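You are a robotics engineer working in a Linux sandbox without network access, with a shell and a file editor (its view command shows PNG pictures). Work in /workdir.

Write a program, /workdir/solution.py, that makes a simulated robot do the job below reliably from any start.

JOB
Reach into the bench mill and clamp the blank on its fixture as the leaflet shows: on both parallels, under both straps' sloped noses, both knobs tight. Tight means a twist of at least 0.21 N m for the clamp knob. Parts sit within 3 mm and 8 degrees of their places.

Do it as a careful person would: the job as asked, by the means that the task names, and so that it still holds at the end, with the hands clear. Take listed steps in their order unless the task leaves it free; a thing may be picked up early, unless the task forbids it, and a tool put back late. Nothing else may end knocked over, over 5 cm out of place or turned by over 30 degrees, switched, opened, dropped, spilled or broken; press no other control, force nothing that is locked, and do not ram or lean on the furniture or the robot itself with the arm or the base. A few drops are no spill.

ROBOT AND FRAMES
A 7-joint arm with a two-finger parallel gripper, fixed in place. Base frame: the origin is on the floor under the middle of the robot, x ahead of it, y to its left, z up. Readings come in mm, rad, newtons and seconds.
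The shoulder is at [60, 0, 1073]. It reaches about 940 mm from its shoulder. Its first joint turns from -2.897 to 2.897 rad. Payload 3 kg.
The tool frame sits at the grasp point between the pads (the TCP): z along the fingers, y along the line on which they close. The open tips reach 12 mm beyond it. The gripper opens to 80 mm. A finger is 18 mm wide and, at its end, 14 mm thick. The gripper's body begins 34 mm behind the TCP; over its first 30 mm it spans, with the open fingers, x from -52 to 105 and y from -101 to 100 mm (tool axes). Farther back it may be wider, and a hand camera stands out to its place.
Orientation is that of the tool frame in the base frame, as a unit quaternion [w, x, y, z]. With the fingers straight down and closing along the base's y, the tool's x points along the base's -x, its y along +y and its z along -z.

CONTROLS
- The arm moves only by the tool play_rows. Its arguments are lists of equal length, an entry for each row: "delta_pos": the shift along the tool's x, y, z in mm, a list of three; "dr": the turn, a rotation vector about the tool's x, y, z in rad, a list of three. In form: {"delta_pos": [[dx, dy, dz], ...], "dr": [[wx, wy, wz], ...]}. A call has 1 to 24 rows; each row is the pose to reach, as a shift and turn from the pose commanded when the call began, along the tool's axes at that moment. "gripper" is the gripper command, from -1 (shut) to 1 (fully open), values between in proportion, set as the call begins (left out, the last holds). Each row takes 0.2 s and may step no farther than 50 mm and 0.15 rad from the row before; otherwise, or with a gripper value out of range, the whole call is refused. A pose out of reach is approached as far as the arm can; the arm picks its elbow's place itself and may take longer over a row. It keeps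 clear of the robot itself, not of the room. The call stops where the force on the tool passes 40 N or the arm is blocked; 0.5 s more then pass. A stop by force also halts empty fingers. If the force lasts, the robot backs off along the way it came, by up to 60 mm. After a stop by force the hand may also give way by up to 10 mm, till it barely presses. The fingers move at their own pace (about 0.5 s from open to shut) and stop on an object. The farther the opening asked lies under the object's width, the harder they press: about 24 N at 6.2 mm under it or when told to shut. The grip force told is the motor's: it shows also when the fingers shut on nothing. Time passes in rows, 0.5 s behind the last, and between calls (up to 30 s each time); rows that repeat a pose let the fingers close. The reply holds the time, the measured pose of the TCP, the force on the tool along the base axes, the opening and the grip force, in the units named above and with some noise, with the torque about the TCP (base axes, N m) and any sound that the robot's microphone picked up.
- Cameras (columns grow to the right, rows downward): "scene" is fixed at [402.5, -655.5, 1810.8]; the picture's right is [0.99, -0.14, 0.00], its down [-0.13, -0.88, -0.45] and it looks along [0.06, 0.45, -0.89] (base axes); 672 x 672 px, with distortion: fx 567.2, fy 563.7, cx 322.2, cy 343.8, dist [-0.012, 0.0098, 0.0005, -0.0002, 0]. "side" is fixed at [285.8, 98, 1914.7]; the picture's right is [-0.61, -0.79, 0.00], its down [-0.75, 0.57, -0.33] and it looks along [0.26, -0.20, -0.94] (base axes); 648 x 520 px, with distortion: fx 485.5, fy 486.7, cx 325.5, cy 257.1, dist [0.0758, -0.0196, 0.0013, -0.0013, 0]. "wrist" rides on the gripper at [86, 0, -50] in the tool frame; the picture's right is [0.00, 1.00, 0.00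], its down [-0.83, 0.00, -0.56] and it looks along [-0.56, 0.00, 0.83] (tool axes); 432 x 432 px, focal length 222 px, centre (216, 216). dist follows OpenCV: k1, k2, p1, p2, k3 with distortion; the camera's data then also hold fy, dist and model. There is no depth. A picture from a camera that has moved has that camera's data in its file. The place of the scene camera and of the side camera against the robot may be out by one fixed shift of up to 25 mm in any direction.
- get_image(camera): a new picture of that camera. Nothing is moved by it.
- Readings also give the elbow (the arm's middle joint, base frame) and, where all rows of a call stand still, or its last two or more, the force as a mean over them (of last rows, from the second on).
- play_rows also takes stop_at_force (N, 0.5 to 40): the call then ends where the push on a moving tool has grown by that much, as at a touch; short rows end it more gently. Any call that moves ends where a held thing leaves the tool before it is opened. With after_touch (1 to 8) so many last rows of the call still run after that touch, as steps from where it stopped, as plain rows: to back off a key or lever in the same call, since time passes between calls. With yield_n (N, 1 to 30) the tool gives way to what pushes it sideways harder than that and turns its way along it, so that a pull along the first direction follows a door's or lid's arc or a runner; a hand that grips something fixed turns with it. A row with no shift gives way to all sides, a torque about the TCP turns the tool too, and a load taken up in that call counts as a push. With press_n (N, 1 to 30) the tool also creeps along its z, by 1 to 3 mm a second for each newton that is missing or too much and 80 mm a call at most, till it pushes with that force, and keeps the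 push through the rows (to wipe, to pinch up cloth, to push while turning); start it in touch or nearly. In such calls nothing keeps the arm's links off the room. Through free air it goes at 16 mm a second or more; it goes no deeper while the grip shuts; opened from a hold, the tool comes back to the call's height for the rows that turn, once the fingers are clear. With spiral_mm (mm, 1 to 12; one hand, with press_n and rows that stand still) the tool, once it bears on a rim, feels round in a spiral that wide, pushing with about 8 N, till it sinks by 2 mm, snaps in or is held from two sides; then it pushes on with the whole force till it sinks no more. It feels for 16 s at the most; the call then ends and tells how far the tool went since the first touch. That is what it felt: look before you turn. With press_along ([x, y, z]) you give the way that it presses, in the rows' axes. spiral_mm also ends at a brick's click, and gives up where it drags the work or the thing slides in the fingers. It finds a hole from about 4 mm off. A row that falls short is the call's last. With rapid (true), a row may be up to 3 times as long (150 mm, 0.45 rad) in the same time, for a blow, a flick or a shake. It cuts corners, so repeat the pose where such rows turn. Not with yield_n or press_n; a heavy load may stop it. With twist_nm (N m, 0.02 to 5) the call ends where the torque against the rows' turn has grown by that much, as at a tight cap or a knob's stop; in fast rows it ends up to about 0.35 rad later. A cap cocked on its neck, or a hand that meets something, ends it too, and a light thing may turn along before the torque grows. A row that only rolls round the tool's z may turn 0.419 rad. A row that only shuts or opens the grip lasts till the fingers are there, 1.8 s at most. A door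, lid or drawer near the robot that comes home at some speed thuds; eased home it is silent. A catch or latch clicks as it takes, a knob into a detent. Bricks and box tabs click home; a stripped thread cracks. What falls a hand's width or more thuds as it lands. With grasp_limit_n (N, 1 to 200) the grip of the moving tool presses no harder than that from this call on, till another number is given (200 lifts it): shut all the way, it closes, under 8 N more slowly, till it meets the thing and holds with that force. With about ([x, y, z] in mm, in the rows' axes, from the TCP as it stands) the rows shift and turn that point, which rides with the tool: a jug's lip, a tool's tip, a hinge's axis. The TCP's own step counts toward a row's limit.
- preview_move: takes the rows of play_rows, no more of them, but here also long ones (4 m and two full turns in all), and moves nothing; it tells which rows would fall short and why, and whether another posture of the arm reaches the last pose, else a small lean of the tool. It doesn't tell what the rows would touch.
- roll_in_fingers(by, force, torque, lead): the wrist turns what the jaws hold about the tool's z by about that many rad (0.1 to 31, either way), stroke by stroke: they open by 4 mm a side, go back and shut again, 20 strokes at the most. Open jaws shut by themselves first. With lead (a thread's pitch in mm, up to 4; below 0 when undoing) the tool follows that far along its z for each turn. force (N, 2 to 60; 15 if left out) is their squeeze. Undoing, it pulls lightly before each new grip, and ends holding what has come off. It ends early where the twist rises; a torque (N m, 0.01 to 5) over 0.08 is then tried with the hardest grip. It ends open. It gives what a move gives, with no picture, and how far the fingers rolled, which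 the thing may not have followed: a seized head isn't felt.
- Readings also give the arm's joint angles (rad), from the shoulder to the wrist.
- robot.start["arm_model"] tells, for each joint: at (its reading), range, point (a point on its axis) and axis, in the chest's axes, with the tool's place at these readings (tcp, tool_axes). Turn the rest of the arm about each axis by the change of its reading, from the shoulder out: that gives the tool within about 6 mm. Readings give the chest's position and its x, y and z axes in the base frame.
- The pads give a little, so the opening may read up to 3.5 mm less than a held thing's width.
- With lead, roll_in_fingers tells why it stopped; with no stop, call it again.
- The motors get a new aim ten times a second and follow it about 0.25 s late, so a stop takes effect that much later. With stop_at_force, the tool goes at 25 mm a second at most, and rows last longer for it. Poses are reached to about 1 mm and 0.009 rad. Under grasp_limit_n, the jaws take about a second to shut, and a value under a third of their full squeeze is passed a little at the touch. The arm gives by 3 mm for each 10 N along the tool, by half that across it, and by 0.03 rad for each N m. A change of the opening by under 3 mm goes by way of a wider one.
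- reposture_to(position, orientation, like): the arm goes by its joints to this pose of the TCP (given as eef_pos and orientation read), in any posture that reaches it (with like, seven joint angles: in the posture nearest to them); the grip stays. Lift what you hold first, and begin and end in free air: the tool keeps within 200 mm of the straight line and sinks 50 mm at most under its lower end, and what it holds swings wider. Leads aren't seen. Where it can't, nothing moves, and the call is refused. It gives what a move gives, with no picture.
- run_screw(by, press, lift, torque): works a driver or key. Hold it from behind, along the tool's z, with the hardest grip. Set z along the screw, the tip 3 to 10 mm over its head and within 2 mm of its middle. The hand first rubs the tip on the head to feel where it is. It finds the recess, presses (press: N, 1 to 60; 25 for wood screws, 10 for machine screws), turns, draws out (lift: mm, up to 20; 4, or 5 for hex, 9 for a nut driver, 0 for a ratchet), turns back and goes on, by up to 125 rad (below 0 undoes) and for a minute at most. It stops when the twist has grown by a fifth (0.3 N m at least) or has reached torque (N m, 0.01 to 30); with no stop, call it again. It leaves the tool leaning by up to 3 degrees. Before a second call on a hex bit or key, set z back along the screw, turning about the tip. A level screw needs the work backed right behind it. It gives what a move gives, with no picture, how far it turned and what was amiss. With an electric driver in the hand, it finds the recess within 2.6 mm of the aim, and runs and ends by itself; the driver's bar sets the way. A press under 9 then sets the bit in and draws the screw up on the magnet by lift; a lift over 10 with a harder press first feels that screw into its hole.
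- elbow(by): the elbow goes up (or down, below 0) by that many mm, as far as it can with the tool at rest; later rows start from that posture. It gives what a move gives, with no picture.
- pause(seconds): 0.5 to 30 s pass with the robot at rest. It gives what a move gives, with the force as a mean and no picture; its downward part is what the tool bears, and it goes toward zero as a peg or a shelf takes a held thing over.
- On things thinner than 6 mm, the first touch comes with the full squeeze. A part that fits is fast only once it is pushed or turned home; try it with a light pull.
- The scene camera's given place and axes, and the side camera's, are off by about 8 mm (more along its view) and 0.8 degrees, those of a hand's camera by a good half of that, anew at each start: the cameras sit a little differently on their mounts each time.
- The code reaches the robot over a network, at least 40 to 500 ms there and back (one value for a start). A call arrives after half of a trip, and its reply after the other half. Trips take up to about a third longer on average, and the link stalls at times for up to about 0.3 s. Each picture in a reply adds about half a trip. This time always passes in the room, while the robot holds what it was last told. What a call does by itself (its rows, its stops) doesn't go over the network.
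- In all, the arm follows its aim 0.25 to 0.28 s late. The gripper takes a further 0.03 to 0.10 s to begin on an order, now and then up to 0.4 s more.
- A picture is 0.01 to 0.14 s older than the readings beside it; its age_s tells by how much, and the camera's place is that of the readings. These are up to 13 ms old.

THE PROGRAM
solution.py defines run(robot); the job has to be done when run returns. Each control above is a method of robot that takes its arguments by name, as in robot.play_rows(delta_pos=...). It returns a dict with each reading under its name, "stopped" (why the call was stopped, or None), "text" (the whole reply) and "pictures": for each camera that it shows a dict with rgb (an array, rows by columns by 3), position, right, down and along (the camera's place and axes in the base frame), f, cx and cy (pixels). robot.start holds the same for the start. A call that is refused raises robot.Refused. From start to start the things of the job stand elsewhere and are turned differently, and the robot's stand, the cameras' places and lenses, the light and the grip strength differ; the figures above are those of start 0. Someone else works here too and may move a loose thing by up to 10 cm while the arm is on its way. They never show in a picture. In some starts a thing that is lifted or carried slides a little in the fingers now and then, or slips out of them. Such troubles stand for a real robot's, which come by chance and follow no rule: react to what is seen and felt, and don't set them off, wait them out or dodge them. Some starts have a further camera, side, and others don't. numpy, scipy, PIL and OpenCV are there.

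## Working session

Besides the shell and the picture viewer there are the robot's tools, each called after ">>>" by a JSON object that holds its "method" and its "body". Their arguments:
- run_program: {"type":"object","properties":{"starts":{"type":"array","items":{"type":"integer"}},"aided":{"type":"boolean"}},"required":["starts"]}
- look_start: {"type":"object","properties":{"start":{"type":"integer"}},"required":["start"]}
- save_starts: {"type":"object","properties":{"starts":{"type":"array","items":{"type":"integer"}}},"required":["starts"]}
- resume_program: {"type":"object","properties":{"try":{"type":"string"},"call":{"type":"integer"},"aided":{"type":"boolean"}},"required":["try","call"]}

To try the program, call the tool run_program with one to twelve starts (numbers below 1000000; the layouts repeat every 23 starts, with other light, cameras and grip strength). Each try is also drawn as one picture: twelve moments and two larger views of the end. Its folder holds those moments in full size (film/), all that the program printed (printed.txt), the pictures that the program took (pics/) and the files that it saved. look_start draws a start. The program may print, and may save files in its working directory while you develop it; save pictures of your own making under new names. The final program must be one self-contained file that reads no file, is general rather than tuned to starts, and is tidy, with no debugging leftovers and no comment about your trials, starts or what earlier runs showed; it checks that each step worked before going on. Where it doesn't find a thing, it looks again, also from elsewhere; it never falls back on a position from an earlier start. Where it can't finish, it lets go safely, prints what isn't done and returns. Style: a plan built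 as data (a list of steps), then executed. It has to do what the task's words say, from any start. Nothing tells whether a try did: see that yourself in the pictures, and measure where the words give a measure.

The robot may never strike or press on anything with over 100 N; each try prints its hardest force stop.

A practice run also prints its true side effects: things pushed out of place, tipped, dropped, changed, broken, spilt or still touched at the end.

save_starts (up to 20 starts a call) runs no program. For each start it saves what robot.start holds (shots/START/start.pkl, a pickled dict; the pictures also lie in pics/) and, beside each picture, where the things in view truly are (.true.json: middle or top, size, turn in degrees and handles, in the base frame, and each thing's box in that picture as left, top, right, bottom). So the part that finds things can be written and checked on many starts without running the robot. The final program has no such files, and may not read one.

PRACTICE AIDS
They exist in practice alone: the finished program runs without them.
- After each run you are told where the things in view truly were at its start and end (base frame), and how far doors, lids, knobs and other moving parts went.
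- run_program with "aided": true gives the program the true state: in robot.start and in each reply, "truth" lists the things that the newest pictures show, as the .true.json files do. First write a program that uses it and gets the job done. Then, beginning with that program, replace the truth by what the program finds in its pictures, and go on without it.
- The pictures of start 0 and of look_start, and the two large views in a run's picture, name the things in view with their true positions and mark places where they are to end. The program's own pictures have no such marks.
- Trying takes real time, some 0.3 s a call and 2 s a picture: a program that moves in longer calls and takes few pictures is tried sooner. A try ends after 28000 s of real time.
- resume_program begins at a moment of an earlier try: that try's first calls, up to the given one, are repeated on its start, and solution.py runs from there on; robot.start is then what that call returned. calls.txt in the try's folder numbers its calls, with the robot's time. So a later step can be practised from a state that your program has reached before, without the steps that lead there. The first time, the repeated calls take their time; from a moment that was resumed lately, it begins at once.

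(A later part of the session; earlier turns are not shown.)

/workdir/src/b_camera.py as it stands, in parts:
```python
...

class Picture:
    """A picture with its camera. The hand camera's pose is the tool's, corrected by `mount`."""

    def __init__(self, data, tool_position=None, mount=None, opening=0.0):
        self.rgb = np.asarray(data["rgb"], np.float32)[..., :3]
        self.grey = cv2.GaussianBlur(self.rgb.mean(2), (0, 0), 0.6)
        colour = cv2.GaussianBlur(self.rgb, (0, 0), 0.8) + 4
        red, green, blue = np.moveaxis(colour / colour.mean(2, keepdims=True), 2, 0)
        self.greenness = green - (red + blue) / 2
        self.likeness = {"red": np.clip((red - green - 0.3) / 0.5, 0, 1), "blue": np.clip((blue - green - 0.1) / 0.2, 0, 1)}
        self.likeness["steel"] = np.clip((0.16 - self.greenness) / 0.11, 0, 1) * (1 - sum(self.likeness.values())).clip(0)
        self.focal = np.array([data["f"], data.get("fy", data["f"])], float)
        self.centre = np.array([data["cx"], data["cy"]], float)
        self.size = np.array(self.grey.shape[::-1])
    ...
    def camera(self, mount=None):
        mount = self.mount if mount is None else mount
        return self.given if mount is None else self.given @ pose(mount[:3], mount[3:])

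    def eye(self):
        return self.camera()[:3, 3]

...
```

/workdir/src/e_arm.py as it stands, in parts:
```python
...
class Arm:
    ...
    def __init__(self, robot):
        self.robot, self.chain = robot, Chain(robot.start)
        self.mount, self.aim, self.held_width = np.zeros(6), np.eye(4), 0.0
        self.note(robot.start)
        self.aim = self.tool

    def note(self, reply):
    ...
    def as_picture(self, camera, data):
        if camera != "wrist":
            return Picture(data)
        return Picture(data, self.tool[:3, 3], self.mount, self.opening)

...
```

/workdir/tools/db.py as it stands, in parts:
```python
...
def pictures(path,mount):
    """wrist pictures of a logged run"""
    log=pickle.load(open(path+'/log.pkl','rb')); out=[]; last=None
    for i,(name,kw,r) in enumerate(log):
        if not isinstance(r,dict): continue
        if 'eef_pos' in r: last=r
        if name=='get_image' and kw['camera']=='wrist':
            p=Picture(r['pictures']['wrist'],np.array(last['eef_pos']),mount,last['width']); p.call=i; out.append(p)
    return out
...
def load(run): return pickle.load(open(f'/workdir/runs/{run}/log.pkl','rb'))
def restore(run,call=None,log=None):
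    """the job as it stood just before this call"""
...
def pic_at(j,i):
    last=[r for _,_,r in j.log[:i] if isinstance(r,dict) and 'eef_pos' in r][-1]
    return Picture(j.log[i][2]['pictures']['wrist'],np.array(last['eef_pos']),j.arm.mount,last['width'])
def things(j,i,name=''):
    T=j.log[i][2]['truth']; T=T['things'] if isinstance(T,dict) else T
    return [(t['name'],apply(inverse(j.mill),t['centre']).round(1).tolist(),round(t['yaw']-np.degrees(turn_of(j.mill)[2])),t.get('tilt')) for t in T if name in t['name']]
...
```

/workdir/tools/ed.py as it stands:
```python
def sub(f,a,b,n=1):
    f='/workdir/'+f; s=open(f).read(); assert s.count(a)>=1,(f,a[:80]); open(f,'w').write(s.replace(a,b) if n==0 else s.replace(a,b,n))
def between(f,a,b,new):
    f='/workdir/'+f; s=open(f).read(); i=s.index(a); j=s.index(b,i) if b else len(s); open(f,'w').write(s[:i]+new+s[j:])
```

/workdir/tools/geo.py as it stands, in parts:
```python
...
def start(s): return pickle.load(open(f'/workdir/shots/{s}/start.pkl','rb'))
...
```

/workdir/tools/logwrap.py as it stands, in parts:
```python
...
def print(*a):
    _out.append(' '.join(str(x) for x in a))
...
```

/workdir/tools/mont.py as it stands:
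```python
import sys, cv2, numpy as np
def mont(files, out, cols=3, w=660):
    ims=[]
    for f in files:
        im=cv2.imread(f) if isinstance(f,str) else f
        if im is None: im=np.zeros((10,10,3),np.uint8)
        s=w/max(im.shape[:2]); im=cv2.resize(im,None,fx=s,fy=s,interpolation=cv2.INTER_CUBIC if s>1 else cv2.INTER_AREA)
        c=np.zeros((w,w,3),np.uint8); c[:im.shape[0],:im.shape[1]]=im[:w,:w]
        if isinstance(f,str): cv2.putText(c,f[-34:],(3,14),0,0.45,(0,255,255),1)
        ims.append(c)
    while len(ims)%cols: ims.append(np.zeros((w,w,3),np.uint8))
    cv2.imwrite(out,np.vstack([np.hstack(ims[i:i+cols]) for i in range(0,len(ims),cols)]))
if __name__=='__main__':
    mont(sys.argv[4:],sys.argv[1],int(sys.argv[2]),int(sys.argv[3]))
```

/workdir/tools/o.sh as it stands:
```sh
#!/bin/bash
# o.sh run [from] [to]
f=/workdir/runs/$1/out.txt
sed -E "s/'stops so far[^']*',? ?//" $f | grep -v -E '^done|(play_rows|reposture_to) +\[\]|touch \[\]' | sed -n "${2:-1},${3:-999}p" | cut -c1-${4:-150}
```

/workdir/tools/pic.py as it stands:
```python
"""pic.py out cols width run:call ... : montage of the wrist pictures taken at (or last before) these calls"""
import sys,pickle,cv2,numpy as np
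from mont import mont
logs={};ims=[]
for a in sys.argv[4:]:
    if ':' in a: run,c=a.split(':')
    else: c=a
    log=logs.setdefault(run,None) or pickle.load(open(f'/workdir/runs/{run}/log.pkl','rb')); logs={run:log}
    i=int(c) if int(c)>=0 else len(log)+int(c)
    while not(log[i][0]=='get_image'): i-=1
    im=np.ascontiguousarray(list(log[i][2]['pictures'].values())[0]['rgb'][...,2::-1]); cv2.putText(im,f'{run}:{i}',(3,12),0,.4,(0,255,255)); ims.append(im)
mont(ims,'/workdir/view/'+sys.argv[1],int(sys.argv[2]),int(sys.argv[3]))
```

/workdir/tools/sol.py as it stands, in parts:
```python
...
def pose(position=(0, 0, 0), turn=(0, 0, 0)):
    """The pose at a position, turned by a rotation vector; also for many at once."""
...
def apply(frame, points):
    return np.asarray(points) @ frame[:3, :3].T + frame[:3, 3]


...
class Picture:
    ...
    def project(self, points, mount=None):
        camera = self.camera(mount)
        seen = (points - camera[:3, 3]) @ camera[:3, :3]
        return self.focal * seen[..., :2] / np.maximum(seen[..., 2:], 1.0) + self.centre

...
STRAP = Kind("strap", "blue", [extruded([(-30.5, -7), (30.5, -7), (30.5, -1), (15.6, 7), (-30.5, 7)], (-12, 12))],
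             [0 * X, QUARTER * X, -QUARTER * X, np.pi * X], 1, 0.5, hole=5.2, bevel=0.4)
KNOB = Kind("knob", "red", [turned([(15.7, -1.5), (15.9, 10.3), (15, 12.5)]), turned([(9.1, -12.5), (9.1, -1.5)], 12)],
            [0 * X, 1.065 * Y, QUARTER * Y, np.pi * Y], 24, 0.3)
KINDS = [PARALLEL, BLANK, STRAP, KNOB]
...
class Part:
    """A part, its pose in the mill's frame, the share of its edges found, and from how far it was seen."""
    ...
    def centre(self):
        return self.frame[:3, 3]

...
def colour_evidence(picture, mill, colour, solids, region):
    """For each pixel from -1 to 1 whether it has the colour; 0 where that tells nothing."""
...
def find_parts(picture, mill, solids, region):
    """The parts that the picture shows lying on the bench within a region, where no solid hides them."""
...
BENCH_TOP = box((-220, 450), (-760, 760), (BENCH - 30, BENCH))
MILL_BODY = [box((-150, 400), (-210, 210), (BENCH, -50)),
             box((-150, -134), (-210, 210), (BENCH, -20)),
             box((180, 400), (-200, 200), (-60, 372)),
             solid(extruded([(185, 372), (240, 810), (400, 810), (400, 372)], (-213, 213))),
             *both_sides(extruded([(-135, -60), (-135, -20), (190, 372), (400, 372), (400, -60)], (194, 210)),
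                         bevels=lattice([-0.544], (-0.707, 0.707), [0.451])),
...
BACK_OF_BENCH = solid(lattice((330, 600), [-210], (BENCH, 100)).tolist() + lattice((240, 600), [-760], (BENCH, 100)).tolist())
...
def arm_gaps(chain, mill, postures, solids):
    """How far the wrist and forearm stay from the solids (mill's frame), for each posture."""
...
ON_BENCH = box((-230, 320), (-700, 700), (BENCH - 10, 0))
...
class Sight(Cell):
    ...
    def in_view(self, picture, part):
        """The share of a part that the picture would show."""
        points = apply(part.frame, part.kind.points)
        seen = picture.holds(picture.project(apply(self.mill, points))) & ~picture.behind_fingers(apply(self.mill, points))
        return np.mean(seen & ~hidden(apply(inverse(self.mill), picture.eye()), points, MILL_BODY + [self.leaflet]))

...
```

```bash
cd /workdir; for s in 57 62 46; do echo == $s; tools/o.sh 017_start$s 1 200 125 | grep -v -E "gripped|lowered|brought|rolled|roll_in|refined|spiral|dragged|touched"; done
```

```text
== 57
fixture at [ 650.6 -297.1  842.5], turned -45.2 degrees, from 7 views
seat parallel [-73. 355. -88.] [17.  0.  5.] 6 w 12.0 t 55.0
   #54 play_rows stopped in row 3: it sank and bears again, or is held from two sides ['the tool went since the first touch: 
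   seen [-0.9  0.4 -1.2] [-0.4  0.7 -0.5] 0.57
drag parallel [ 71. 248. -88.] [-43. 329. -88.] 56 w 0.0 t 122.5
seat parallel [-43. 323. -88.] [-17.   0.   5.] 6 w 12.0 t 168.0
   seen [ 0.1  0.3 -0.7] [-0.6 -0.7 -0.3] 0.54
drag blank [ 22. 383. -89.] [-76. 367. -89.] 58 w 0.0 t 222.2
seat blank [-77. 367. -89.] [ 0.  0. 28.] 1 w 48.0 t 254.0
   seen [ 0.9 -0.5 -1.4] [0.8 0.  0.3] 0.78
seat strap [ -60. -428.  -93.] [ 0. 62. 46.] 11 w 24.0 t 297.8
   #156 play_rows stopped in row 3: it sank and bears again, or is held from two sides ['the tool went since the first touch:
   seen [ 1.1  0.4 -1. ] [ 0.6  0.6 -0.2] 0.77
drag strap [-157. -255.  -93.] [-138. -332.  -93.] 56 w 0.0 t 353.9
seat strap [-137. -329.  -93.] [  0. -62.  46.] 9 w 24.0 t 386.1
   seen [ 0.5 -0.1 -1.1] [0.7 0.1 0. ] 0.82
seat knob [ -34. -287.  -87.] [ 0. 62. 65.] 7 w 32.0 t 438.9
   seen [-0.2  0.1 -0.8] [ 0.4 -0.1  0.1] 0.71
carry knob [ 103. -267.  -87.] [  80. -400.  -87.] 37 w 32.0 t 630.8
seat knob [  80. -399.  -87.] [  0. -62.  65.] 7 w 32.0 t 680.0
   seen [-0.  -0.1 -0.3] [ 0.1 -0.1 -0.2] 0.66
== 62
fixture at [650.5 -84.8 839.5], turned -44.9 degrees, from 7 views
seat parallel [-168.  134.  -88.] [-17.   0.   5.] 23 w 76.0 t 59.0
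   #43 play_rows stopped in row 7: the held thing left the tool 
   LOST parallel after 2.9 at [-181.  133.   -3.]
a parallel slipped out of the fingers
seat parallel [-175.  134.  -88.] [-17.   0.   5.] 24 w 76.0 t 92.5
   seen [ 0.7 -0.7 -0.5] [-1.1 -0.6  0.9] 0.57
drag parallel [-32. 222. -88.] [-172.  235.  -88.] 65 w 0.0 t 129.6
carry parallel [-169.  235.  -88.] [-80. 320. -88.] 17 w 12.0 t 168.7
   #93 play_rows stopped in row 7: the held thing left the tool 
   LOST parallel after 2.5 at [-174.  234.  -11.]
a parallel slipped out of the fingers
carry parallel [-167.  251.  -94.] [-160.  320.  -94.] 127 w 76.0 t 190.8
drag parallel [-116.  280.  -94.] [-173.  363.  -94.] 55 w 0.0 t 207.7
carry parallel [-172.  363.  -94.] [-160.  360.  -87.] 44 w 76.0 t 234.6
seat parallel [-162.  361.  -88.] [17.  0.  5.] 5 w 12.0 t 271.4
   seen [-0.   0.3 -0.2] [ 0.2 -0.  -0.6] 0.52
drag blank [-104.  409.  -89.] [-121.  352.  -89.] 51 w 0.0 t 313.2
seat blank [-119.  354.  -89.] [ 0.  0. 28.] 0 w 48.0 t 338.1
   seen [-0.2  0.6  0. ] [-0.4 -0.2 -0. ] 0.71
drag strap [-153. -272.  -93.] [-126. -325.  -93.] 53 w 0.0 t 380.2
   #200 play_rows stopped in row 12: the force on the tool passed its limit at 40 N (the readings are from after the stop) 
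seat strap [-132. -305.  -93.] [ 0. 62. 46.] 14 w 24.0 t 409.3
   seen [-0.5  0.1  0.4] [ 0.5 -0.1 -0.1] 0.84
drag strap [   2. -267.  -93.] [ -20. -323.  -93.] 56 w 0.0 t 453.6
seat strap [ -20. -322.  -93.] [  0. -62.  46.] 10 w 24.0 t 485.8
   seen [-0.4  0.5  0.3] [ 0.9 -0.2 -0.2] 0.79
seat knob [  41. -368.  -87.] [ 0. 62. 65.] 7 w 32.0 t 531.4
   seen [ 0.1 -0.4  0.7] [ 0.5 -0.6  0.3] 0.62
carry knob [ 199. -242.  -88.] [  80. -400.  -87.] 42 w 32.0 t 730.7
seat knob [  80. -400.  -87.] [  0. -62.  65.] 7 w 32.0 t 782.0
   seen [-0.2 -0.2  0.4] [-0.4 -0.3  0. ] 0.68
== 46
fixture at [ 650.4 -226.3  840. ], turned -44.9 degrees, from 7 views
carry parallel [-98. 263. -88.] [-120.  280.  -88.] 24 w 12.0 t 50.2
seat parallel [-118.  282.  -88.] [17.  0.  5.] 7 w 12.0 t 77.8
   seen [-0.7 -0.1 -1.1] [-0.1  1.3 -0.8] 0.43
drag parallel [  0. 284. -88.] [-65. 331. -88.] 59 w 0.0 t 120.9
seat parallel [-64. 330. -88.] [-17.   0.   5.] 6 w 12.0 t 146.4
   seen [ 0.2 -0.5 -0.6] [ 1.3 -0.5 -0.1] 0.43
drag blank [-97. 421. -89.] [-129.  397.  -89.] 50 w 0.0 t 185.4
seat blank [-128.  398.  -89.] [ 0.  0. 28.] 1 w 48.0 t 211.2
   #144 play_rows stopped in row 3: it sank and bears again, or is held from two sides ['the tool went since the first touch:
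   seen [-0.6  0.7 -0.1] [ 1.1 -0.1  0.3] 0.73
seat strap [-164. -339.  -93.] [ 0. 62. 46.] 10 w 24.0 t 255.2
   seen [ 0.6  0.9 -0.4] [0.9 0.1 0.6] 0.76
drag strap [  17. -267.  -93.] [ -61. -330.  -93.] 59 w 0.0 t 302.3
   not there
drag strap [  14. -266.  -93.] [ -34. -329.  -93.] 59 w 0.0 t 316.1
seat strap [ -33. -329.  -93.] [  0. -62.  46.] 10 w 24.0 t 333.1
   #210 play_rows  ['the tool went since the first touch: [-0.4, 1.5, -0.1]']
   seen [ 0.   1.  -0.2] [1.7 0.3 0.6] 0.77
carry knob [ 175. -357.  -87.] [  80. -400.  -87.] 31 w 32.0 t 396.4
seat knob [  79. -400.  -87.] [ 0. 62. 65.] 7 w 32.0 t 438.8
   seen [0.2 0.2 0.3] [-0.7 -0.9  0. ] 0.68
carry knob [ 114. -280.  -87.] [  80. -400.  -87.] 37 w 32.0 t 615.9
seat knob [  80. -400.  -87.] [  0. -62.  65.] 7 w 32.0 t 645.7
   seen [ 0.  -0.1 -0.1] [-0.  -0.2 -0.1] 0.7
```

```bash
cd /workdir; cat tools/calls.py; python3 tools/calls.py 017_start62 192 204; tools/o.sh 017_start62 1 200 125 | sed -n '/carry parallel \[-167/,/carry parallel \[-172/p';python3 tools/calls.py 017_start62 96 112
```

```text
from db import *
def show(path,a,b):
    log=pickle.load(open(path+'/log.pkl','rb'))
    m=re.search(r'fixture at \[(.*?)\], turned (\S+)',open(path+'/out.txt').read()); M=pose([float(v) for v in m[1].split()],np.radians(float(m[2]))*Z)
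    for i,(n,kw,r) in enumerate(log):
        if not a<=i<=b: continue
        if not isinstance(r,dict): print(i,n,r); continue
        o={k:v for k,v in kw.items() if k not in('delta_pos','dr','position','orientation','like','press_along')}
        s=''
        if 'eef_pos' in r:
            w,*v=r['orientation']; T=inverse(M)@pose(r['eef_pos'],Rotation.from_quat([*v,w]).as_rotvec()); h=np.arctan2(-T[0,1],T[1,1])
            s=f"t{r['t']} {T[:3,3].round(1)} h{np.degrees(h):.0f} p{np.arcsin(T[:3,2]@direction(h)):.2f} F{(np.array(r['wrist_force'])@M[:3,:3]).round(1)} T{(np.array(r['ft_torque'])@M[:3,:3]).round(2)} w{r['width']}"
        print(i,n[:9],len(kw.get('dr',[])) or '',o or '',s,(r['stopped'] or '')[:45])
if __name__=='__main__': show(glob.glob('/workdir/runs/'+sys.argv[1]+'*')[0],int(sys.argv[2]),int(sys.argv[3]))
192 play_rows 3 {'gripper': -1.0} t387.1 [-18.2  10.3  94.9] h-30 p0.30 F[ 0.6  0.3 -0.5] T[ 0.01 -0.01  0.  ] w0.0 
193 play_rows 7  t390.0 [-149.  -130.    59.7] h-56 p0.00 F[0.6 0.1 0.1] T[-0.06  0.01  0.  ] w0.0 
194 play_rows 24  t395.6 [-152.5 -273.4   -3.3] h105 p0.19 F[-0.7  0.1 -0.8] T[-0.03 -0.01  0.03] w0.0 
195 reposture   t397.3 [-153.1 -273.    -3. ] h105 p0.19 F[-0.6 -1.2  0.6] T[ 0.02 -0.02  0.02] w0.0 
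196 get_image  {'camera': 'wrist'}  
197 play_rows 4  t400.5 [-155.3 -267.7  -53. ] h104 p0.19 F[-0.1  0.2 -0.3] T[-0.03 -0.03 -0.02] w0.0 
198 play_rows 2  t401.7 [-155.7 -265.5  -66.8] h104 p0.19 F[-0.4 -0.3  0.3] T[ 0.    0.   -0.02] w0.0 
199 play_rows 9 {'stop_at_force': 2} t403.6 [-155.5 -265.6  -71.9] h104 p0.19 F[ 0.4  0.2 -0.5] T[ 0.02 -0.01 -0.05] w0.0 stopped in row 6: the force on the tool chang
200 play_rows 14 {'press_n': 8.0} t406.6 [-136.1 -304.3  -71.8] h104 p0.19 F[-0.4  0.2  0.4] T[-0.04 -0.01 -0.03] w0.0 stopped in row 12: the force on the tool pass
201 play_rows 2  t407.8 [-136.5 -303.6  -63.7] h104 p0.19 F[-0.2 -0.1 -0.4] T[-0.02 -0.01  0.01] w0.0 
202 play_rows 4  t409.3 [-135.1 -309.4   -2.7] h104 p0.19 F[0.  0.6 0. ] T[ 0.03 -0.    0.  ] w0.0 
203 get_image  {'camera': 'wrist'}  
204 play_rows 3 {'gripper': -0.050000000000000044} t412.5 [-135.  -309.3   -2.9] h105 p0.19 F[0.4 0.3 0.1] T[-0.01 -0.01  0.03] w38.0 
carry parallel [-167.  251.  -94.] [-160.  320.  -94.] 127 w 76.0 t 190.8
   refined [ 0.6 -0.   0.2] [-0.   0.1 -0. ] 0.8
drag parallel [-116.  280.  -94.] [-173.  363.  -94.] 55 w 0.0 t 207.7
   refined [-0.9  0.   0.1] [-0.  -0.3  0. ] 0.73
   touched [ 0.  -0.1 -0.7] [-0.1 -0.1 -0.3]
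   dragged [-54.9  82.6  -0.1] [-1.4, -3.1, 7.2]
carry parallel [-172.  363.  -94.] [-160.  360.  -87.] 44 w 76.0 t 234.6
96 get_image  {'camera': 'wrist'}  
97 play_rows 3 {'gripper': 1.0} t194.7 [-174.3  233.4    8.7] h175 p-0.12 F[ 0.2 -0.4  0.5] T[ 0.04 -0.02  0.  ] w79.9 
98 play_rows 12  t197.9 [-149.9  233.8   59.8] h98 p-0.00 F[0.6 0.1 0.4] T[ 0.01 -0.   -0.01] w79.9 
99 play_rows 4  t199.5 [-170.7  258.6  -13.2] h109 p-0.25 F[-0.4  0.1  0.2] T[0.   0.01 0.01] w79.9 
100 reposture   t200.8 [-170.2  258.4  -13.4] h109 p-0.25 F[0.  0.  0.5] T[-0.01 -0.01  0.  ] w79.9 
101 get_image  {'camera': 'wrist'}  
102 play_rows 3  t203.6 [-168.8  254.9  -48.3] h109 p-0.25 F[-0.6 -0.8  0.4] T[ 0.    0.01 -0.01] w79.9 
103 play_rows 10 {'stop_at_force': 4.0} t206.1 [-168.7  252.2  -73.4] h109 p-0.25 F[-0.4 -0.7 -0.5] T[-0.01  0.   -0.03] w79.9 stopped in row 9: the force on the tool chang
104 play_rows 4  t207.7 [-170.5  258.6  -13.9] h109 p-0.25 F[-0.4  0.3 -0.1] T[-0.   -0.03 -0.03] w79.9 
105 get_image  {'camera': 'wrist'}  
106 play_rows 3 {'gripper': -1.0} t212.1 [-170.6  258.5  -13.9] h110 p-0.25 F[1.1 0.6 0.1] T[-0.01  0.02 -0.01] w0.1 
107 play_rows 22  t217.4 [-115.5  279.7   90.1] h-108 p-0.00 F[-0.1  0.1 -0.9] T[ 0.01 -0.   -0.01] w0.1 
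108 reposture   t219.2 [-116.   279.7   90. ] h-108 p0.00 F[ 0.4  1.4 -0.3] T[ 0.01 -0.03  0.04] w0.1 
109 play_rows 4  t220.7 [-116.9  279.9   -6.6] h-105 p0.00 F[-0.8 -0.3 -0.1] T[-0.01  0.    0.  ] w0.1 
110 get_image  {'camera': 'wrist'}  
111 play_rows 4  t223.7 [-116.3  279.5  -55.5] h-105 p0.00 F[ 0.1 -0.2  0.5] T[0.01 0.04 0.02] w0.1 
112 play_rows 2  t224.9 [-116.   279.9  -69.6] h-105 p0.00 F[ 0.8  0.1 -0.2] T[0.01 0.01 0.01] w0.1 
```

```bash
cd /workdir/tools; export OMP_NUM_THREADS=1; cat > /tmp/a.py <<'E'
from db import *
j=restore('017_start62')
for i in (96,101,105): print(i,things(j,i,'parallel'))
for i in range(194,203):
    r=j.log[i][2]
    if 'joint angles' in r: print(i,r['joint angles'],r['elbow'])
print(j.log[200][2]['text'][:900])
for i in (196,203): print(things(j,i))
Q=np.array([j.log[i][2]['joint angles'] for i in (199,200)]); print(arm_gaps(j.chain,j.mill,Q,j.furniture+[BENCH_TOP]))
E
PYTHONPATH=$PYTHONPATH:. timeout 100 python3 /tmp/a.py; python3 pic.py ../view/a.png 4 400 017_start62:101 017_start62:105 017_start62:196 017_start62:203
```

```text
96 [('short parallel', [-16.4, 0.2, 5.5], 91, 0), ('short parallel', [-167.4, 250.8, -93.5], 199, 90)]
101 [('short parallel', [-16.4, 0.2, 5.5], 91, 0), ('short parallel', [-167.4, 250.8, -93.5], 199, 90)]
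105 [('short parallel', [-16.4, 0.2, 5.5], 91, 0), ('short parallel', [-115.7, 281.1, -93.5], 199, 90)]
194 [-0.037, -0.044, -0.49, 2.887, 0.532, 0.34, -2.082] [116.7, -40.4, 1389.5]
195 [-0.304, -0.04, -0.215, 2.887, 0.562, 0.347, -2.1] [119.4, -38.3, 1390.3]
197 [-0.295, 0.183, -0.119, 2.801, 1.009, 0.253, -2.442] [190.3, -49.6, 1366.3]
198 [-0.316, 0.243, -0.077, 2.77, 1.115, 0.234, -2.531] [202.2, -53.6, 1360.3]
199 [-0.326, 0.265, -0.063, 2.756, 1.15, 0.229, -2.564] [211.4, -54.5, 1358.7]
200 [-0.386, 0.279, -0.14, 2.73, 1.054, 0.267, -2.595] [208.6, -71.9, 1355.2]
201 [-0.37, 0.244, -0.161, 2.749, 1.004, 0.276, -2.55] [201.7, -71.3, 1359.5]
202 [-0.326, -0.016, -0.316, 2.847, 0.525, 0.379, -2.176] [124.0, -46.8, 1389.5]
t: 406.6
eef_pos: [339.3, -204.3, 767.7]
orientation: [0.083, -0.493, 0.865, 0.048]
wrist_force: [-0.1, 0.4, 0.4]
ft_torque: [-0.03, 0.02, -0.03]
width: 0.0
grasp_force: 0.0
joint angles: [-0.386, 0.279, -0.14, 2.73, 1.054, 0.267, -2.595]
elbow: [208.6, -71.9, 1355.2]
joints allow a turn about the tool's z of: [4.712, -2.618]
chest position: [-0.0, -0.1, 1073.0]
chest axes: [[1.0, 0.0, 0.0], [0.0, 1.0, 0.0], [0.0, 0.0, 1.0]]
stops so far: 1, the hardest at 40 N
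stopped in row 12: the force on the tool passed its limit at 40 N (the readings are from after the stop); the commanded pose is now the measured one
[('short blank', [-0.2, -0.5, 28.5], -90, 0), ('short parallel', [-16.4, 0.2, 5.5], 91, 0), ('clamp strap', [-153.4, -271.8, -92.5], 147, 0), ('short parallel', [17.5, 0.2, 5.5], -90, 180), ('clamp strap', [2.9, -267.1, -92.5], 8, 0), ('clamp knob', [40.2, -368.2, -87.5], -124, 0), ('clamp knob', [198.1, -243.3, -87.5], 218, 0)]
[('short blank', [-0.2, -0.5, 28.5], -90, 0), ('short parallel', [-16.4, 0.2, 5.5], 91, 0), ('clamp strap', [-132.2, -305.7, -92.5], 148, 0), ('short parallel', [17.5, 0.2, 5.5], -90, 180), ('clamp strap', [2.9, -267.1, -92.5], 8, 0), ('clamp knob', [40.2, -368.2, -87.5], -124, 0), ('clamp knob', [198.1, -243.3, -87.5], 218, 0)]
[32.9  56.59]
```

View /workdir/view/a.png

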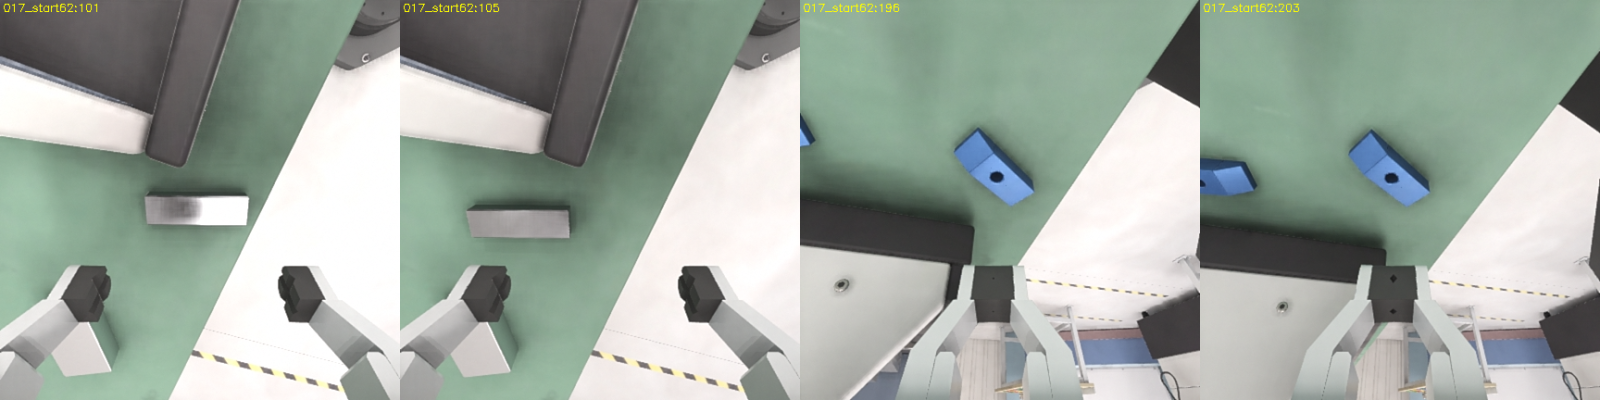

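```bash
cd /workdir/tools; export OMP_NUM_THREADS=1; cat > /tmp/a.py <<'E'
from db import *
j=restore('017_start54'); st=pickle.load(open('/workdir/runs/017_start54/states.pkl','rb'))
L=open('/workdir/runs/017_start54/out.txt').read().split('\n')
for i,l in enumerate(j.log):
    if l[0]=='get_image' and (30<i<45 or 290<i<580):
        T=[t for t in things(j,i,'strap') if t[1][1]<-380]
        if T:
            p=pic_at(j,i); F=find_parts(p,j.mill,MILL_BODY+[BACK_OF_BENCH,j.leaflet],ON_BENCH)
            print(i,T[0][1:],p.project(apply(j.mill,T[0][1])).round(),[(f.centre.round().tolist(),round(f.share,2)) for f in F if f.kind is STRAP and f.centre[1]<-380])
E
PYTHONPATH=$PYTHONPATH:. timeout 300 python3 /tmp/a.py
```

```text
32 ([59.2, -427.7, -93.5], 85, 0) [-136.  226.] []
36 ([59.2, -427.7, -93.5], 85, 0) [608. 116.] []
44 ([59.2, -427.7, -93.5], 85, 0) [751. 112.] []
292 ([59.2, -427.7, -93.5], 85, 0) [ 92. 285.] []
294 ([59.2, -427.7, -93.5], 85, 0) [-1322.  -705.] []
297 ([59.2, -427.7, -93.5], 85, 0) [ 31. 215.] []
300 ([59.2, -427.7, -93.5], 85, 0) [171. 401.] []
303 ([59.2, -427.7, -93.5], 85, 0) [129. 226.] []
306 ([59.2, -427.7, -93.5], 85, 0) [ -595. -1656.] []
312 ([59.2, -427.7, -93.5], 85, 0) [130. 185.] []
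316 ([59.2, -427.7, -93.5], 85, 0) [-142.  227.] []
321 ([59.2, -427.7, -93.5], 85, 0) [198. 261.] []
327 ([59.2, -427.7, -93.5], 85, 0) [-538.  190.] []
329 ([59.2, -427.7, -93.5], 85, 0) [-301.  262.] []
335 ([59.2, -427.7, -93.5], 85, 0) [208. 234.] []
338 ([59.2, -427.7, -93.5], 85, 0) [206. 226.] [([58.0, -428.0, -93.0], np.float64(0.83))]
342 ([59.2, -427.7, -93.5], 85, 0) [-502.   -7.] []
349 ([59.2, -427.7, -93.5], 85, 0) [ 40. 209.] []
355 ([59.2, -427.7, -93.5], 85, 0) [ 77. 183.] []
358 ([59.2, -427.7, -93.5], 85, 0) [126. 183.] []
361 ([59.2, -427.7, -93.5], 85, 0) [199. 260.] []
364 ([59.2, -427.7, -93.5], 85, 0) [128. 226.] []
367 ([59.2, -427.7, -93.5], 85, 0) [172. 401.] []
369 ([59.2, -427.7, -93.5], 85, 0) [ -584. -1658.] []
371 ([59.2, -427.7, -93.5], 85, 0) [-140.  228.] []
374 ([59.2, -427.7, -93.5], 85, 0) [-531.  190.] []
376 ([59.2, -427.7, -93.5], 85, 0) [-309.  265.] []
382 ([59.2, -427.7, -93.5], 85, 0) [208. 230.] []
385 ([59.2, -427.7, -93.5], 85, 0) [213. 232.] [([59.0, -428.0, -93.0], np.float64(0.87))]
390 ([59.2, -427.7, -93.5], 85, 0) [ 24. 210.] []
392 ([59.2, -427.7, -93.5], 85, 0) [-70. 193.] []
394 ([59.2, -427.7, -93.5], 85, 0) [-103.  234.] []
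396 ([59.2, -427.7, -93.5], 85, 0) [-95.  92.] []
398 ([59.2, -427.7, -93.5], 85, 0) [ 11. 335.] []
400 ([59.2, -427.7, -93.5], 85, 0) [ -260. -1960.] []
402 ([59.2, -427.7, -93.5], 85, 0) [  59. -812.] []
404 ([59.2, -427.7, -93.5], 85, 0) [-199.  159.] []
406 ([59.2, -427.7, -93.5], 85, 0) [ 91. 285.] []
408 ([59.2, -427.7, -93.5], 85, 0) [-1366.  -738.] []
411 ([59.2, -427.7, -93.5], 85, 0) [ 33. 215.] []
418 ([59.2, -427.7, -93.5], 85, 0) [ 76. 185.] [([58.0, -428.0, -93.0], np.float64(0.8))]
427 ([59.2, -427.7, -93.5], 85, 0) [  -88. -1635.] []
434 ([59.2, -427.7, -93.5], 85, 0) [  40. -951.] []
436 ([59.2, -427.7, -93.5], 85, 0) [450. 204.] []
442 ([59.2, -427.7, -93.5], 85, 0) [214. 223.] [([59.0, -427.0, -93.0], np.float64(0.77))]
449 ([-60.3, -417.2, -88.5], 90, 90) [378. 210.] []
452 ([-60.3, -417.2, -88.5], 90, 90) [86. 31.] []
454 ([-60.3, -417.2, -88.5], 90, 90) [202. 195.] []
457 ([-60.3, -417.2, -88.5], 90, 90) [118. 167.] []
460 ([-60.3, -417.2, -88.5], 90, 90) [123. 373.] []
462 ([-60.3, -417.2, -88.5], 90, 90) [ -191. -1703.] []
464 ([-60.3, -417.2, -88.5], 90, 90) [-209.  170.] []
466 ([-60.3, -417.2, -88.5], 90, 90) [-987.   40.] []
468 ([-60.3, -417.2, -88.5], 90, 90) [-435.  195.] []
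475 ([-60.3, -417.2, -88.5], 90, 90) [222. 228.] []
478 ([-60.3, -417.2, -88.5], 90, 90) [223. 224.] []
482 ([-60.3, -417.2, -88.5], 90, 90) [227. 207.] []
486 ([-60.3, -417.2, -88.5], 90, 90) [204. 194.] []
488 ([-60.3, -417.2, -88.5], 90, 90) [86. 28.] []
492 ([-60.3, -417.2, -88.5], 90, 90) [117. 168.] []
495 ([-60.3, -417.2, -88.5], 90, 90) [123. 373.] []
497 ([-60.3, -417.2, -88.5], 90, 90) [ -173. -1641.] []
499 ([-60.3, -417.2, -88.5], 90, 90) [-207.  170.] []
502 ([-60.3, -417.2, -88.5], 90, 90) [-951.   50.] []
504 ([-60.3, -417.2, -88.5], 90, 90) [-425.  197.] []
510 ([-60.3, -417.2, -88.5], 90, 90) [219. 227.] []
513 ([-60.3, -417.2, -88.5], 90, 90) [219. 226.] []
517 ([-60.3, -417.2, -88.5], 90, 90) [227. 207.] [([-60.0, -417.0, -88.0], np.float64(0.85))]
520 ([-60.3, -417.2, -88.5], 90, 90) [217. 210.] []
527 ([-39.1, -400.2, -44.5], 90, 22) [218. 315.] []
533 ([-41.3, -399.5, -93.5], 92, 0) [217. 257.] []
536 ([-41.3, -399.5, -93.5], 92, 0) [133.  69.] []
538 ([-41.3, -399.5, -93.5], 92, 0) [218. 206.] []
541 ([-41.3, -399.5, -93.5], 92, 0) [132. 176.] []
544 ([-41.3, -399.5, -93.5], 92, 0) [139. 372.] []
546 ([-41.3, -399.5, -93.5], 92, 0) [ -185. -1362.] []
548 ([-41.3, -399.5, -93.5], 92, 0) [-181.  178.] []
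550 ([-41.3, -399.5, -93.5], 92, 0) [-839.   78.] []
552 ([-41.3, -399.5, -93.5], 92, 0) [-395.  208.] []
558 ([-41.3, -399.5, -93.5], 92, 0) [215. 232.] []
562 ([-41.3, -399.5, -93.5], 92, 0) [217. 232.] []
566 ([-41.3, -399.5, -93.5], 92, 0) [218. 224.] [([-41.0, -399.0, -93.0], np.float64(0.87))]
```

```bash
cd /workdir/tools; export OMP_NUM_THREADS=1; cat > /tmp/a.py <<'E'
from db import *
j=restore('017_start54'); ims=[]
for i in (303,321,454,475):
    p=pic_at(j,i); e=colour_evidence(p,j.mill,'blue',MILL_BODY+[BACK_OF_BENCH,j.leaflet],ON_BENCH)
    u=p.project(apply(j.mill,[t for t in things(j,i,'strap') if t[1][1]<-380][0][1])).astype(int)
    print(p.rgb[u[1]-3,u[0]+3],p.rgb[u[1]+25,u[0]+25],np.median(p.rgb[:270],axis=(0,1)))
    ims.append(np.vstack([p.rgb[:300,:,::-1],np.repeat(127*(1+e[:300,:,None]),3,2)]))
cv2.imwrite('../view/a.png',np.hstack(ims))
E
PYTHONPATH=$PYTHONPATH:. timeout 300 python3 /tmp/a.py
```

```text
[ 51.  77. 101.] [159. 182. 142.] [154. 172. 136.]
[40. 64. 86.] [157. 180. 141.] [159. 179. 141.]
[43. 61. 73.] [148. 169. 132.] [157. 176. 139.]
[133. 173. 214.] [138. 156. 122.] [165. 184. 146.][ WARN:0@0.471] global loadsave.cpp:1063 imwrite_ Unsupported depth image for selected encoder is fallbacked to CV_8U.
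```

View /workdir/view/a.png

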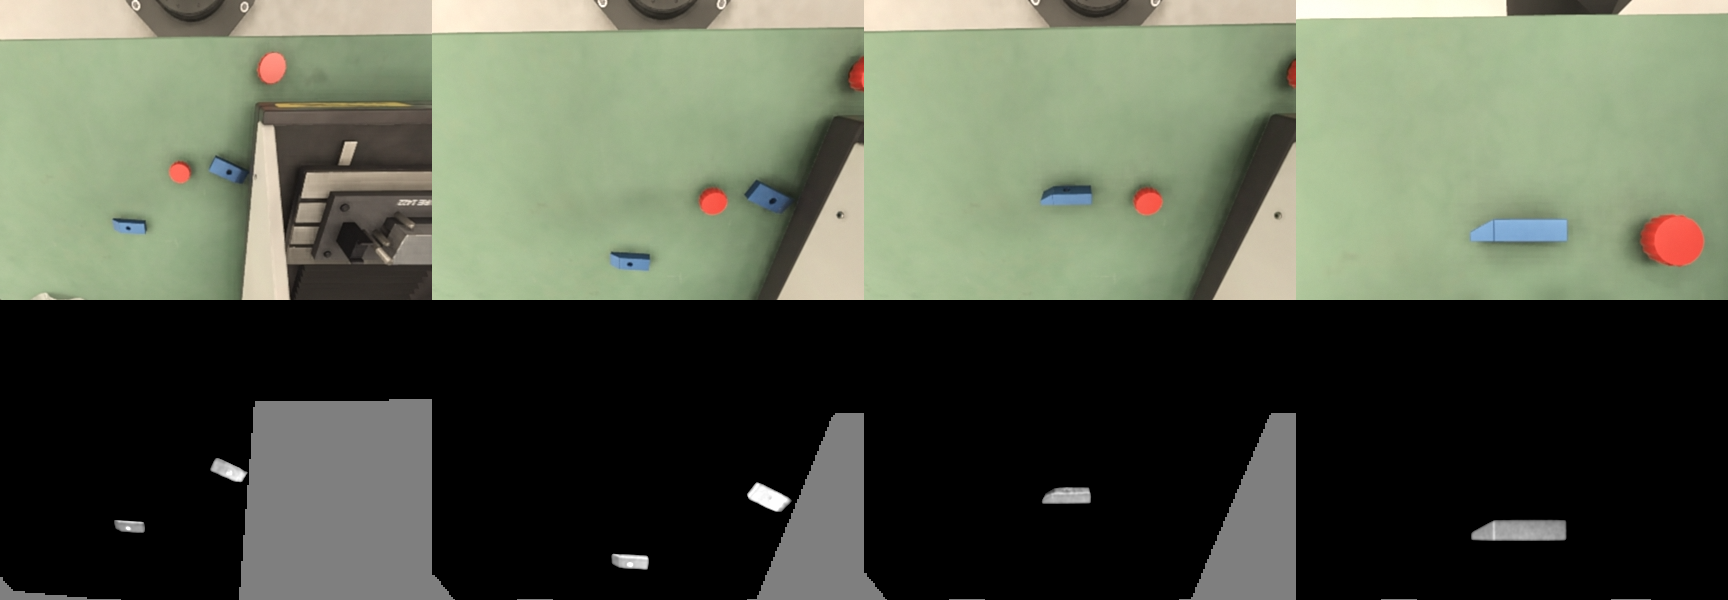

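```bash
cd /workdir/tools; export OMP_NUM_THREADS=1; cat > /tmp/a.py <<'E'
from db import *
import os
rows=[]
for d in sorted(glob.glob('/workdir/runs/0*')):
    if not os.path.exists(d+'/log.pkl') or int(os.path.basename(d)[:3])<7: continue
    log=pickle.load(open(d+'/log.pkl','rb')); ims=[log[0][2]['pictures']['wrist']['rgb']]+[r['pictures']['wrist']['rgb'] for n,k,r in log if n=='get_image' and k['camera']=='wrist']
    B=[];S=[];F=[];K=[]
    for im in ims[:22]:
        im=np.asarray(im,np.float32)[...,:3]; c=(im+4)/(im+4).mean(2,keepdims=True); g=c[...,1]-(c[...,0]+c[...,2])/2
        m=cv2.erode((g>0.1).astype(np.uint8),np.ones((7,7)))>0
        if m.sum()>3000: B.append(np.median(c[m],0))
        m=cv2.erode(((c[...,2]-c[...,0]>0.4)&(c[...,2]>c[...,1]+0.15)).astype(np.uint8),np.ones((3,3)))>0
        if 60<m.sum()<3000: S.append(np.median(c[m],0))
        F.append(np.median(c[385:395,15:40].reshape(-1,3),0))
    b=np.median(B,0); s=np.median(S,0) if S else b*np.nan; f=np.median(F[:8],0)
    L=lambda c:np.log(c[[0,2]]/c[1])
    rows.append(np.r_[L(b),L(s),L(f),np.std([L(x) for x in B],0),L(s)-L(b),L(f)-L(b)])
R=np.array(rows); print(len(R)); print('bench, strap, finger, bench sd in run, strap-bench, finger-bench (log r/g, log b/g)')
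for n,f in (('min',np.nanmin),('med',np.nanmedian),('max',np.nanmax),('sd',np.nanstd)): print(n,f(R,0))
print(R[-4:])
E
PYTHONPATH=$PYTHONPATH:. timeout 500 python3 /tmp/a.py; cat t_det.py
```

```text
41
bench, strap, finger, bench sd in run, strap-bench, finger-bench (log r/g, log b/g)
min [-0.29 -0.24 -0.44  0.22 -0.09 -0.1   0.    0.   -0.16  0.39  0.16  0.11]
med [-0.19 -0.12 -0.32  0.32 -0.01  0.01  0.01  0.   -0.14  0.45  0.18  0.12]
max [-0.12 -0.04 -0.26  0.47  0.07  0.07  0.01  0.01 -0.05  0.52  0.2   0.14]
sd [0.04 0.04 0.03 0.04 0.04 0.04 0.   0.   0.02 0.03 0.01 0.01]
[[-0.19 -0.18 -0.34  0.3  -0.01 -0.04  0.01  0.01 -0.15  0.48  0.17  0.14]
 [-0.13 -0.24 -0.26  0.22  0.05 -0.1   0.01  0.01 -0.14  0.46  0.18  0.14]
 [-0.16 -0.15 -0.3   0.33  0.03 -0.02  0.01  0.   -0.14  0.48  0.19  0.13]
 [-0.17 -0.13 -0.31  0.31 -0.    0.    0.01  0.   -0.13  0.44  0.17  0.13]]
from db import *
import time
from mont import mont
NAME={'short blank':BLANK,'short parallel':PARALLEL,'clamp strap':STRAP,'clamp knob':KNOB}
def draw_part(im,p,M,part,k=2,col=(0,255,255)):
    F=M@part.frame; e=part.kind.seen_edges(F,p.eye(),False)
    for q in p.project(apply(F,e[:,:3])): cv2.circle(im,tuple(np.round(((q+.5)*k-.5)*16).astype(int)),10,col,-1,cv2.LINE_AA,4)
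def one(s):
    M,m=mill_of(s); P=pictures(rundir(s),m); T=truth(s); t=time.time()
    leaf=find_leaflet(P[-2],M); out=f'{s} {int(leaf is not None)} '; seen=set(); allp=[]
    for p,ys in ((P[0],(-260,260)),(P[-2],(200,700)),(P[-1],(-700,-200))):
        parts=find_parts(p,M,[HOUSING,BACK_OF_BENCH,leaf if leaf is not None else ROOM_FOR_LEAFLET],box((-225,320),ys,(-110,0))); allp+=parts
        for q in parts:
            c=apply(M,q.centre); i=int(np.argmin([np.linalg.norm(c-t_[1]) for t_ in T])); d=np.linalg.norm((c-T[i][1])[:2]); F=M@q.frame
            dy=(np.degrees(np.arctan2(F[1,0],F[0,0]))-T[i][2])%360-180
            if q.kind is KNOB: dy=0
            elif q.kind is not STRAP: dy=(dy+90)%180-90
            ok=d<4 and NAME[T[i][0]] is q.kind and q.upright and abs(dy)<5
            if ok: seen.add(i)
            out+=f'{q.kind.name[0]}{q.score*100:.0f}' + (' ' if ok else f'[BAD {q.centre.round()} up {q.frame[2,2]:.0f} d{d:.0f} dy{dy:.0f}] ')
        out+='| '
    return out+f'M{[T[i][0][6] for i in range(7) if i not in seen]} {time.time()-t:.1f}s',leaf
if __name__=='__main__':
    from multiprocessing import Pool
    R=Pool(2).map(one,range(23))
    for r in R: print(r[0])
    pickle.dump([r[1] for r in R],open('leaflets.pkl','wb'))
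```

```bash
cd /workdir/tools; export OMP_NUM_THREADS=1; cat > /tmp/a.py <<'E'
from db import *
import os
rows=[];ims=[]
for d in sorted(glob.glob('/workdir/runs/0*')):
    if not os.path.exists(d+'/log.pkl') or int(os.path.basename(d)[:3])<7: continue
    log=pickle.load(open(d+'/log.pkl','rb')); I=[log[0][2]['pictures']['wrist']['rgb']]+[r['pictures']['wrist']['rgb'] for n,k,r in log if n=='get_image' and k['camera']=='wrist']
    B=[];L=lambda c:np.log(c[[0,2]]/c[1])
    for im in I[:14]:
        im=np.asarray(im,np.float32)[...,:3]; c=(im+4)/(im+4).mean(2,keepdims=True); g=c[...,1]-(c[...,0]+c[...,2])/2
        m=cv2.erode((g>0.1).astype(np.uint8),np.ones((7,7)))>0
        if m.sum()>3000: B.append(np.median(c[m],0))
    b=np.median(B,0); im=np.asarray(I[0],np.float32)[...,:3]
    f=np.median(np.vstack([im[350:380,5:35].reshape(-1,3),im[350:380,-35:-5].reshape(-1,3)]),0)
    rows.append(np.r_[L(f),L(f)-L(b),f.mean()])
    if len(rows)%10==0: im=im.astype(np.uint8).copy(); cv2.rectangle(im,(5,350),(35,380),(255,0,0)); cv2.rectangle(im,(397,350),(427,380),(255,0,0)); ims.append(im[250:,:,::-1])
R=np.array(rows)
for n,f in (('min',np.nanmin),('med',np.nanmedian),('max',np.nanmax),('sd',np.nanstd)): print(n,f(R,0))
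cv2.imwrite('../view/a.png',np.hstack(ims))
E
PYTHONPATH=$PYTHONPATH:. timeout 500 python3 /tmp/a.py
```

```text
min [-0.08 -0.15  0.15  0.06 94.67]
med [ -0.01  -0.01   0.19   0.12 145.  ]
max [  0.09   0.07   0.2    0.14 182.  ]
sd [ 0.04  0.05  0.01  0.02 20.15]
```

View /workdir/view/a.png

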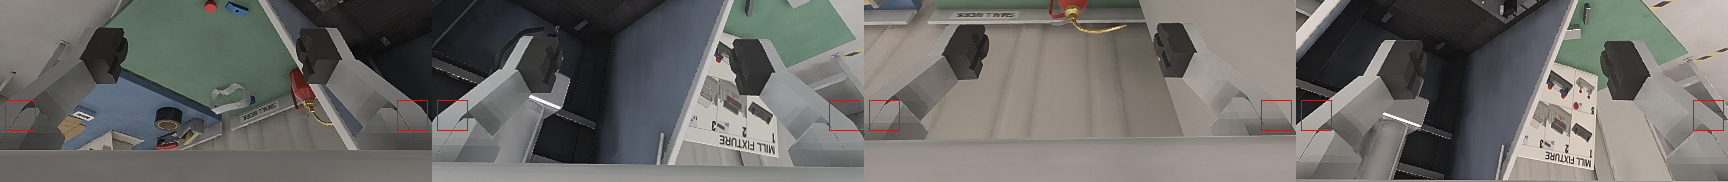

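```bash
cd /workdir/tools; export OMP_NUM_THREADS=1; sed -i 's/im\[350:380,5:35\]/im[-45:,:50]/; s/im\[350:380,-35:-5\]/im[-45:,-50:]/' /tmp/a.py; PYTHONPATH=$PYTHONPATH:. timeout 500 python3 /tmp/a.py
cd ..; PYTHONPATH=$PYTHONPATH:tools python3 - <<'E'
from ed import *
f='src/b_camera.py'
sub(f,'''class Picture:
    """A picture with its camera. The hand camera's pose is the tool's, corrected by `mount`."""

    def __init__(self, data, tool_position=None, mount=None, opening=0.0):
        self.rgb = np.asarray(data["rgb"], np.float32)[..., :3]
''','''def white_balance(data):
    """The gains that make the open fingers, in the hand camera's lower corners, grey."""
    corners = np.asarray(data["rgb"], np.float32)[-45:, np.r_[-50:50], :3]
    colour = np.median(corners, axis=(0, 1)) + 1
    return colour.mean() / colour


class Picture:
    """A picture with its camera. The hand camera's pose is the tool's, corrected by `mount`."""

    def __init__(self, data, tool_position=None, mount=None, opening=0.0, gains=1.0):
        self.rgb = np.asarray(data["rgb"], np.float32)[..., :3] * gains
''')
f='src/e_arm.py'
sub(f,"self.mount, self.opening)","self.mount, self.opening, self.gains)")
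sub(f,"        self.note(robot.start)\n","        self.gains = white_balance(robot.start[\"pictures\"][\"wrist\"])\n        self.note(robot.start)\n")
sub('tools/db.py',"j.arm.mount,last['width'])","j.arm.mount,last['width'],j.arm.gains)")
sub('tools/db.py',"mount,last['width']); p.call","mount,last['width'],white_balance(log[0][2]['pictures']['wrist'])); p.call")
E
python3 tools/build.py tools/logwrap.py; cd tools; cat > t_det.py <<'E'
from db import *
import time
def one(run):
    j=restore(run); st=pickle.load(open(f'/workdir/runs/{run}/states.pkl','rb')); out=run+': '; n=bad=0; E=[]
    for i,l in enumerate(j.log):
        if l[0]!='get_image' or i<30 or len(st[i]['load']) or i%STEP: continue
        p=pic_at(j,i); T=[t for t in things(j,i) if t[1][2]<-70]
        F=[f for f in find_parts(p,j.mill,MILL_BODY+[BACK_OF_BENCH,j.leaflet],ON_BENCH) if j.in_view(p,f)>.6]
        for f in F:
            t=min(T,key=lambda t:np.linalg.norm(f.centre-t[1]),default=('',[0,0,0],0,0)); d=np.linalg.norm(f.centre-t[1]); n+=1
            tilt=np.degrees(np.arccos(f.frame[2,2])); dy=(np.degrees(np.arctan2(f.frame[1,0],f.frame[0,0]))-t[2])%360-180
            dy=0 if f.kind is KNOB or t[3]>20 else dy if f.kind is STRAP else (dy+90)%180-90
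            tt=min(t[3],180-t[3]) if f.kind.colour=='steel' else t[3]
            if d>4 or f.kind.name not in t[0] or abs(tilt-tt)>10 or abs(dy)>5: out+=f'[BAD#{i} {f.kind.name[0]} {f.centre[:2].round()} d{d:.0f} t{tilt:.0f}/{t[3]} dy{dy:.0f} s{f.share:.2f}] '
            else: E.append(d)
        for t in T:
            k=[k for k in KINDS if k.name in t[0]][0]
            if not any(np.linalg.norm(f.centre-t[1])<15 for f in F) and j.in_view(p,Part(k,pose(t[1],np.radians(t[2])*Z)))>.95 and np.linalg.norm(apply(j.mill,t[1])-p.eye())<450: out+=f'[MISS#{i} {k.name[0]} {np.round(t[1][:2])}] '
    return out+f'n{n} err {np.mean(E):.1f}'
STEP=int(sys.argv[2]) if len(sys.argv)>2 else 1
if __name__=='__main__':
    from multiprocessing import Pool
    import os
    for r in Pool(2).imap(one,[os.path.basename(d) for d in sorted(glob.glob('/workdir/runs/'+sys.argv[1]))]): print(r,flush=True)
E
timeout 560 python3 t_det.py '017*'
```

```text
min [-0.09 -0.12  0.17  0.1  99.67]
med [  0.    -0.01   0.18   0.11 134.33]
max [  0.07   0.08   0.21   0.13 190.67]
sd [ 0.04  0.04  0.01  0.01 17.97]
017_start46: [BAD#32 s [  17. -267.] d2 t0/0 dy-179 s0.59] n38 err 0.7
017_start54: [MISS#138 p [142. 226.]] [MISS#201 p [-41. 253.]] [MISS#275 k [-187. -195.]] [MISS#303 k [-187. -195.]] [BAD#355 s [  58. -429.] d2 t180/0 dy1 s0.60] [MISS#364 k [-187. -195.]] [MISS#390 k [-187. -195.]] [MISS#457 k [-187. -195.]] [MISS#492 k [-187. -195.]] [MISS#533 k [ -54. -319.]] [MISS#541 k [ -54. -319.]] [MISS#541 k [-187. -195.]] n134 err 1.1
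017_start57: n29 err 2.9
017_start62: [MISS#120 p [-171.  362.]] [BAD#162 b [-105.  410.] d432 t0/0 dy-61 s0.60] [BAD#169 b [-119.  354.] d384 t0/0 dy-62 s0.81] [BAD#173 b [-119.  353.] d383 t0/0 dy-61 s0.59] n41 err 0.8
```

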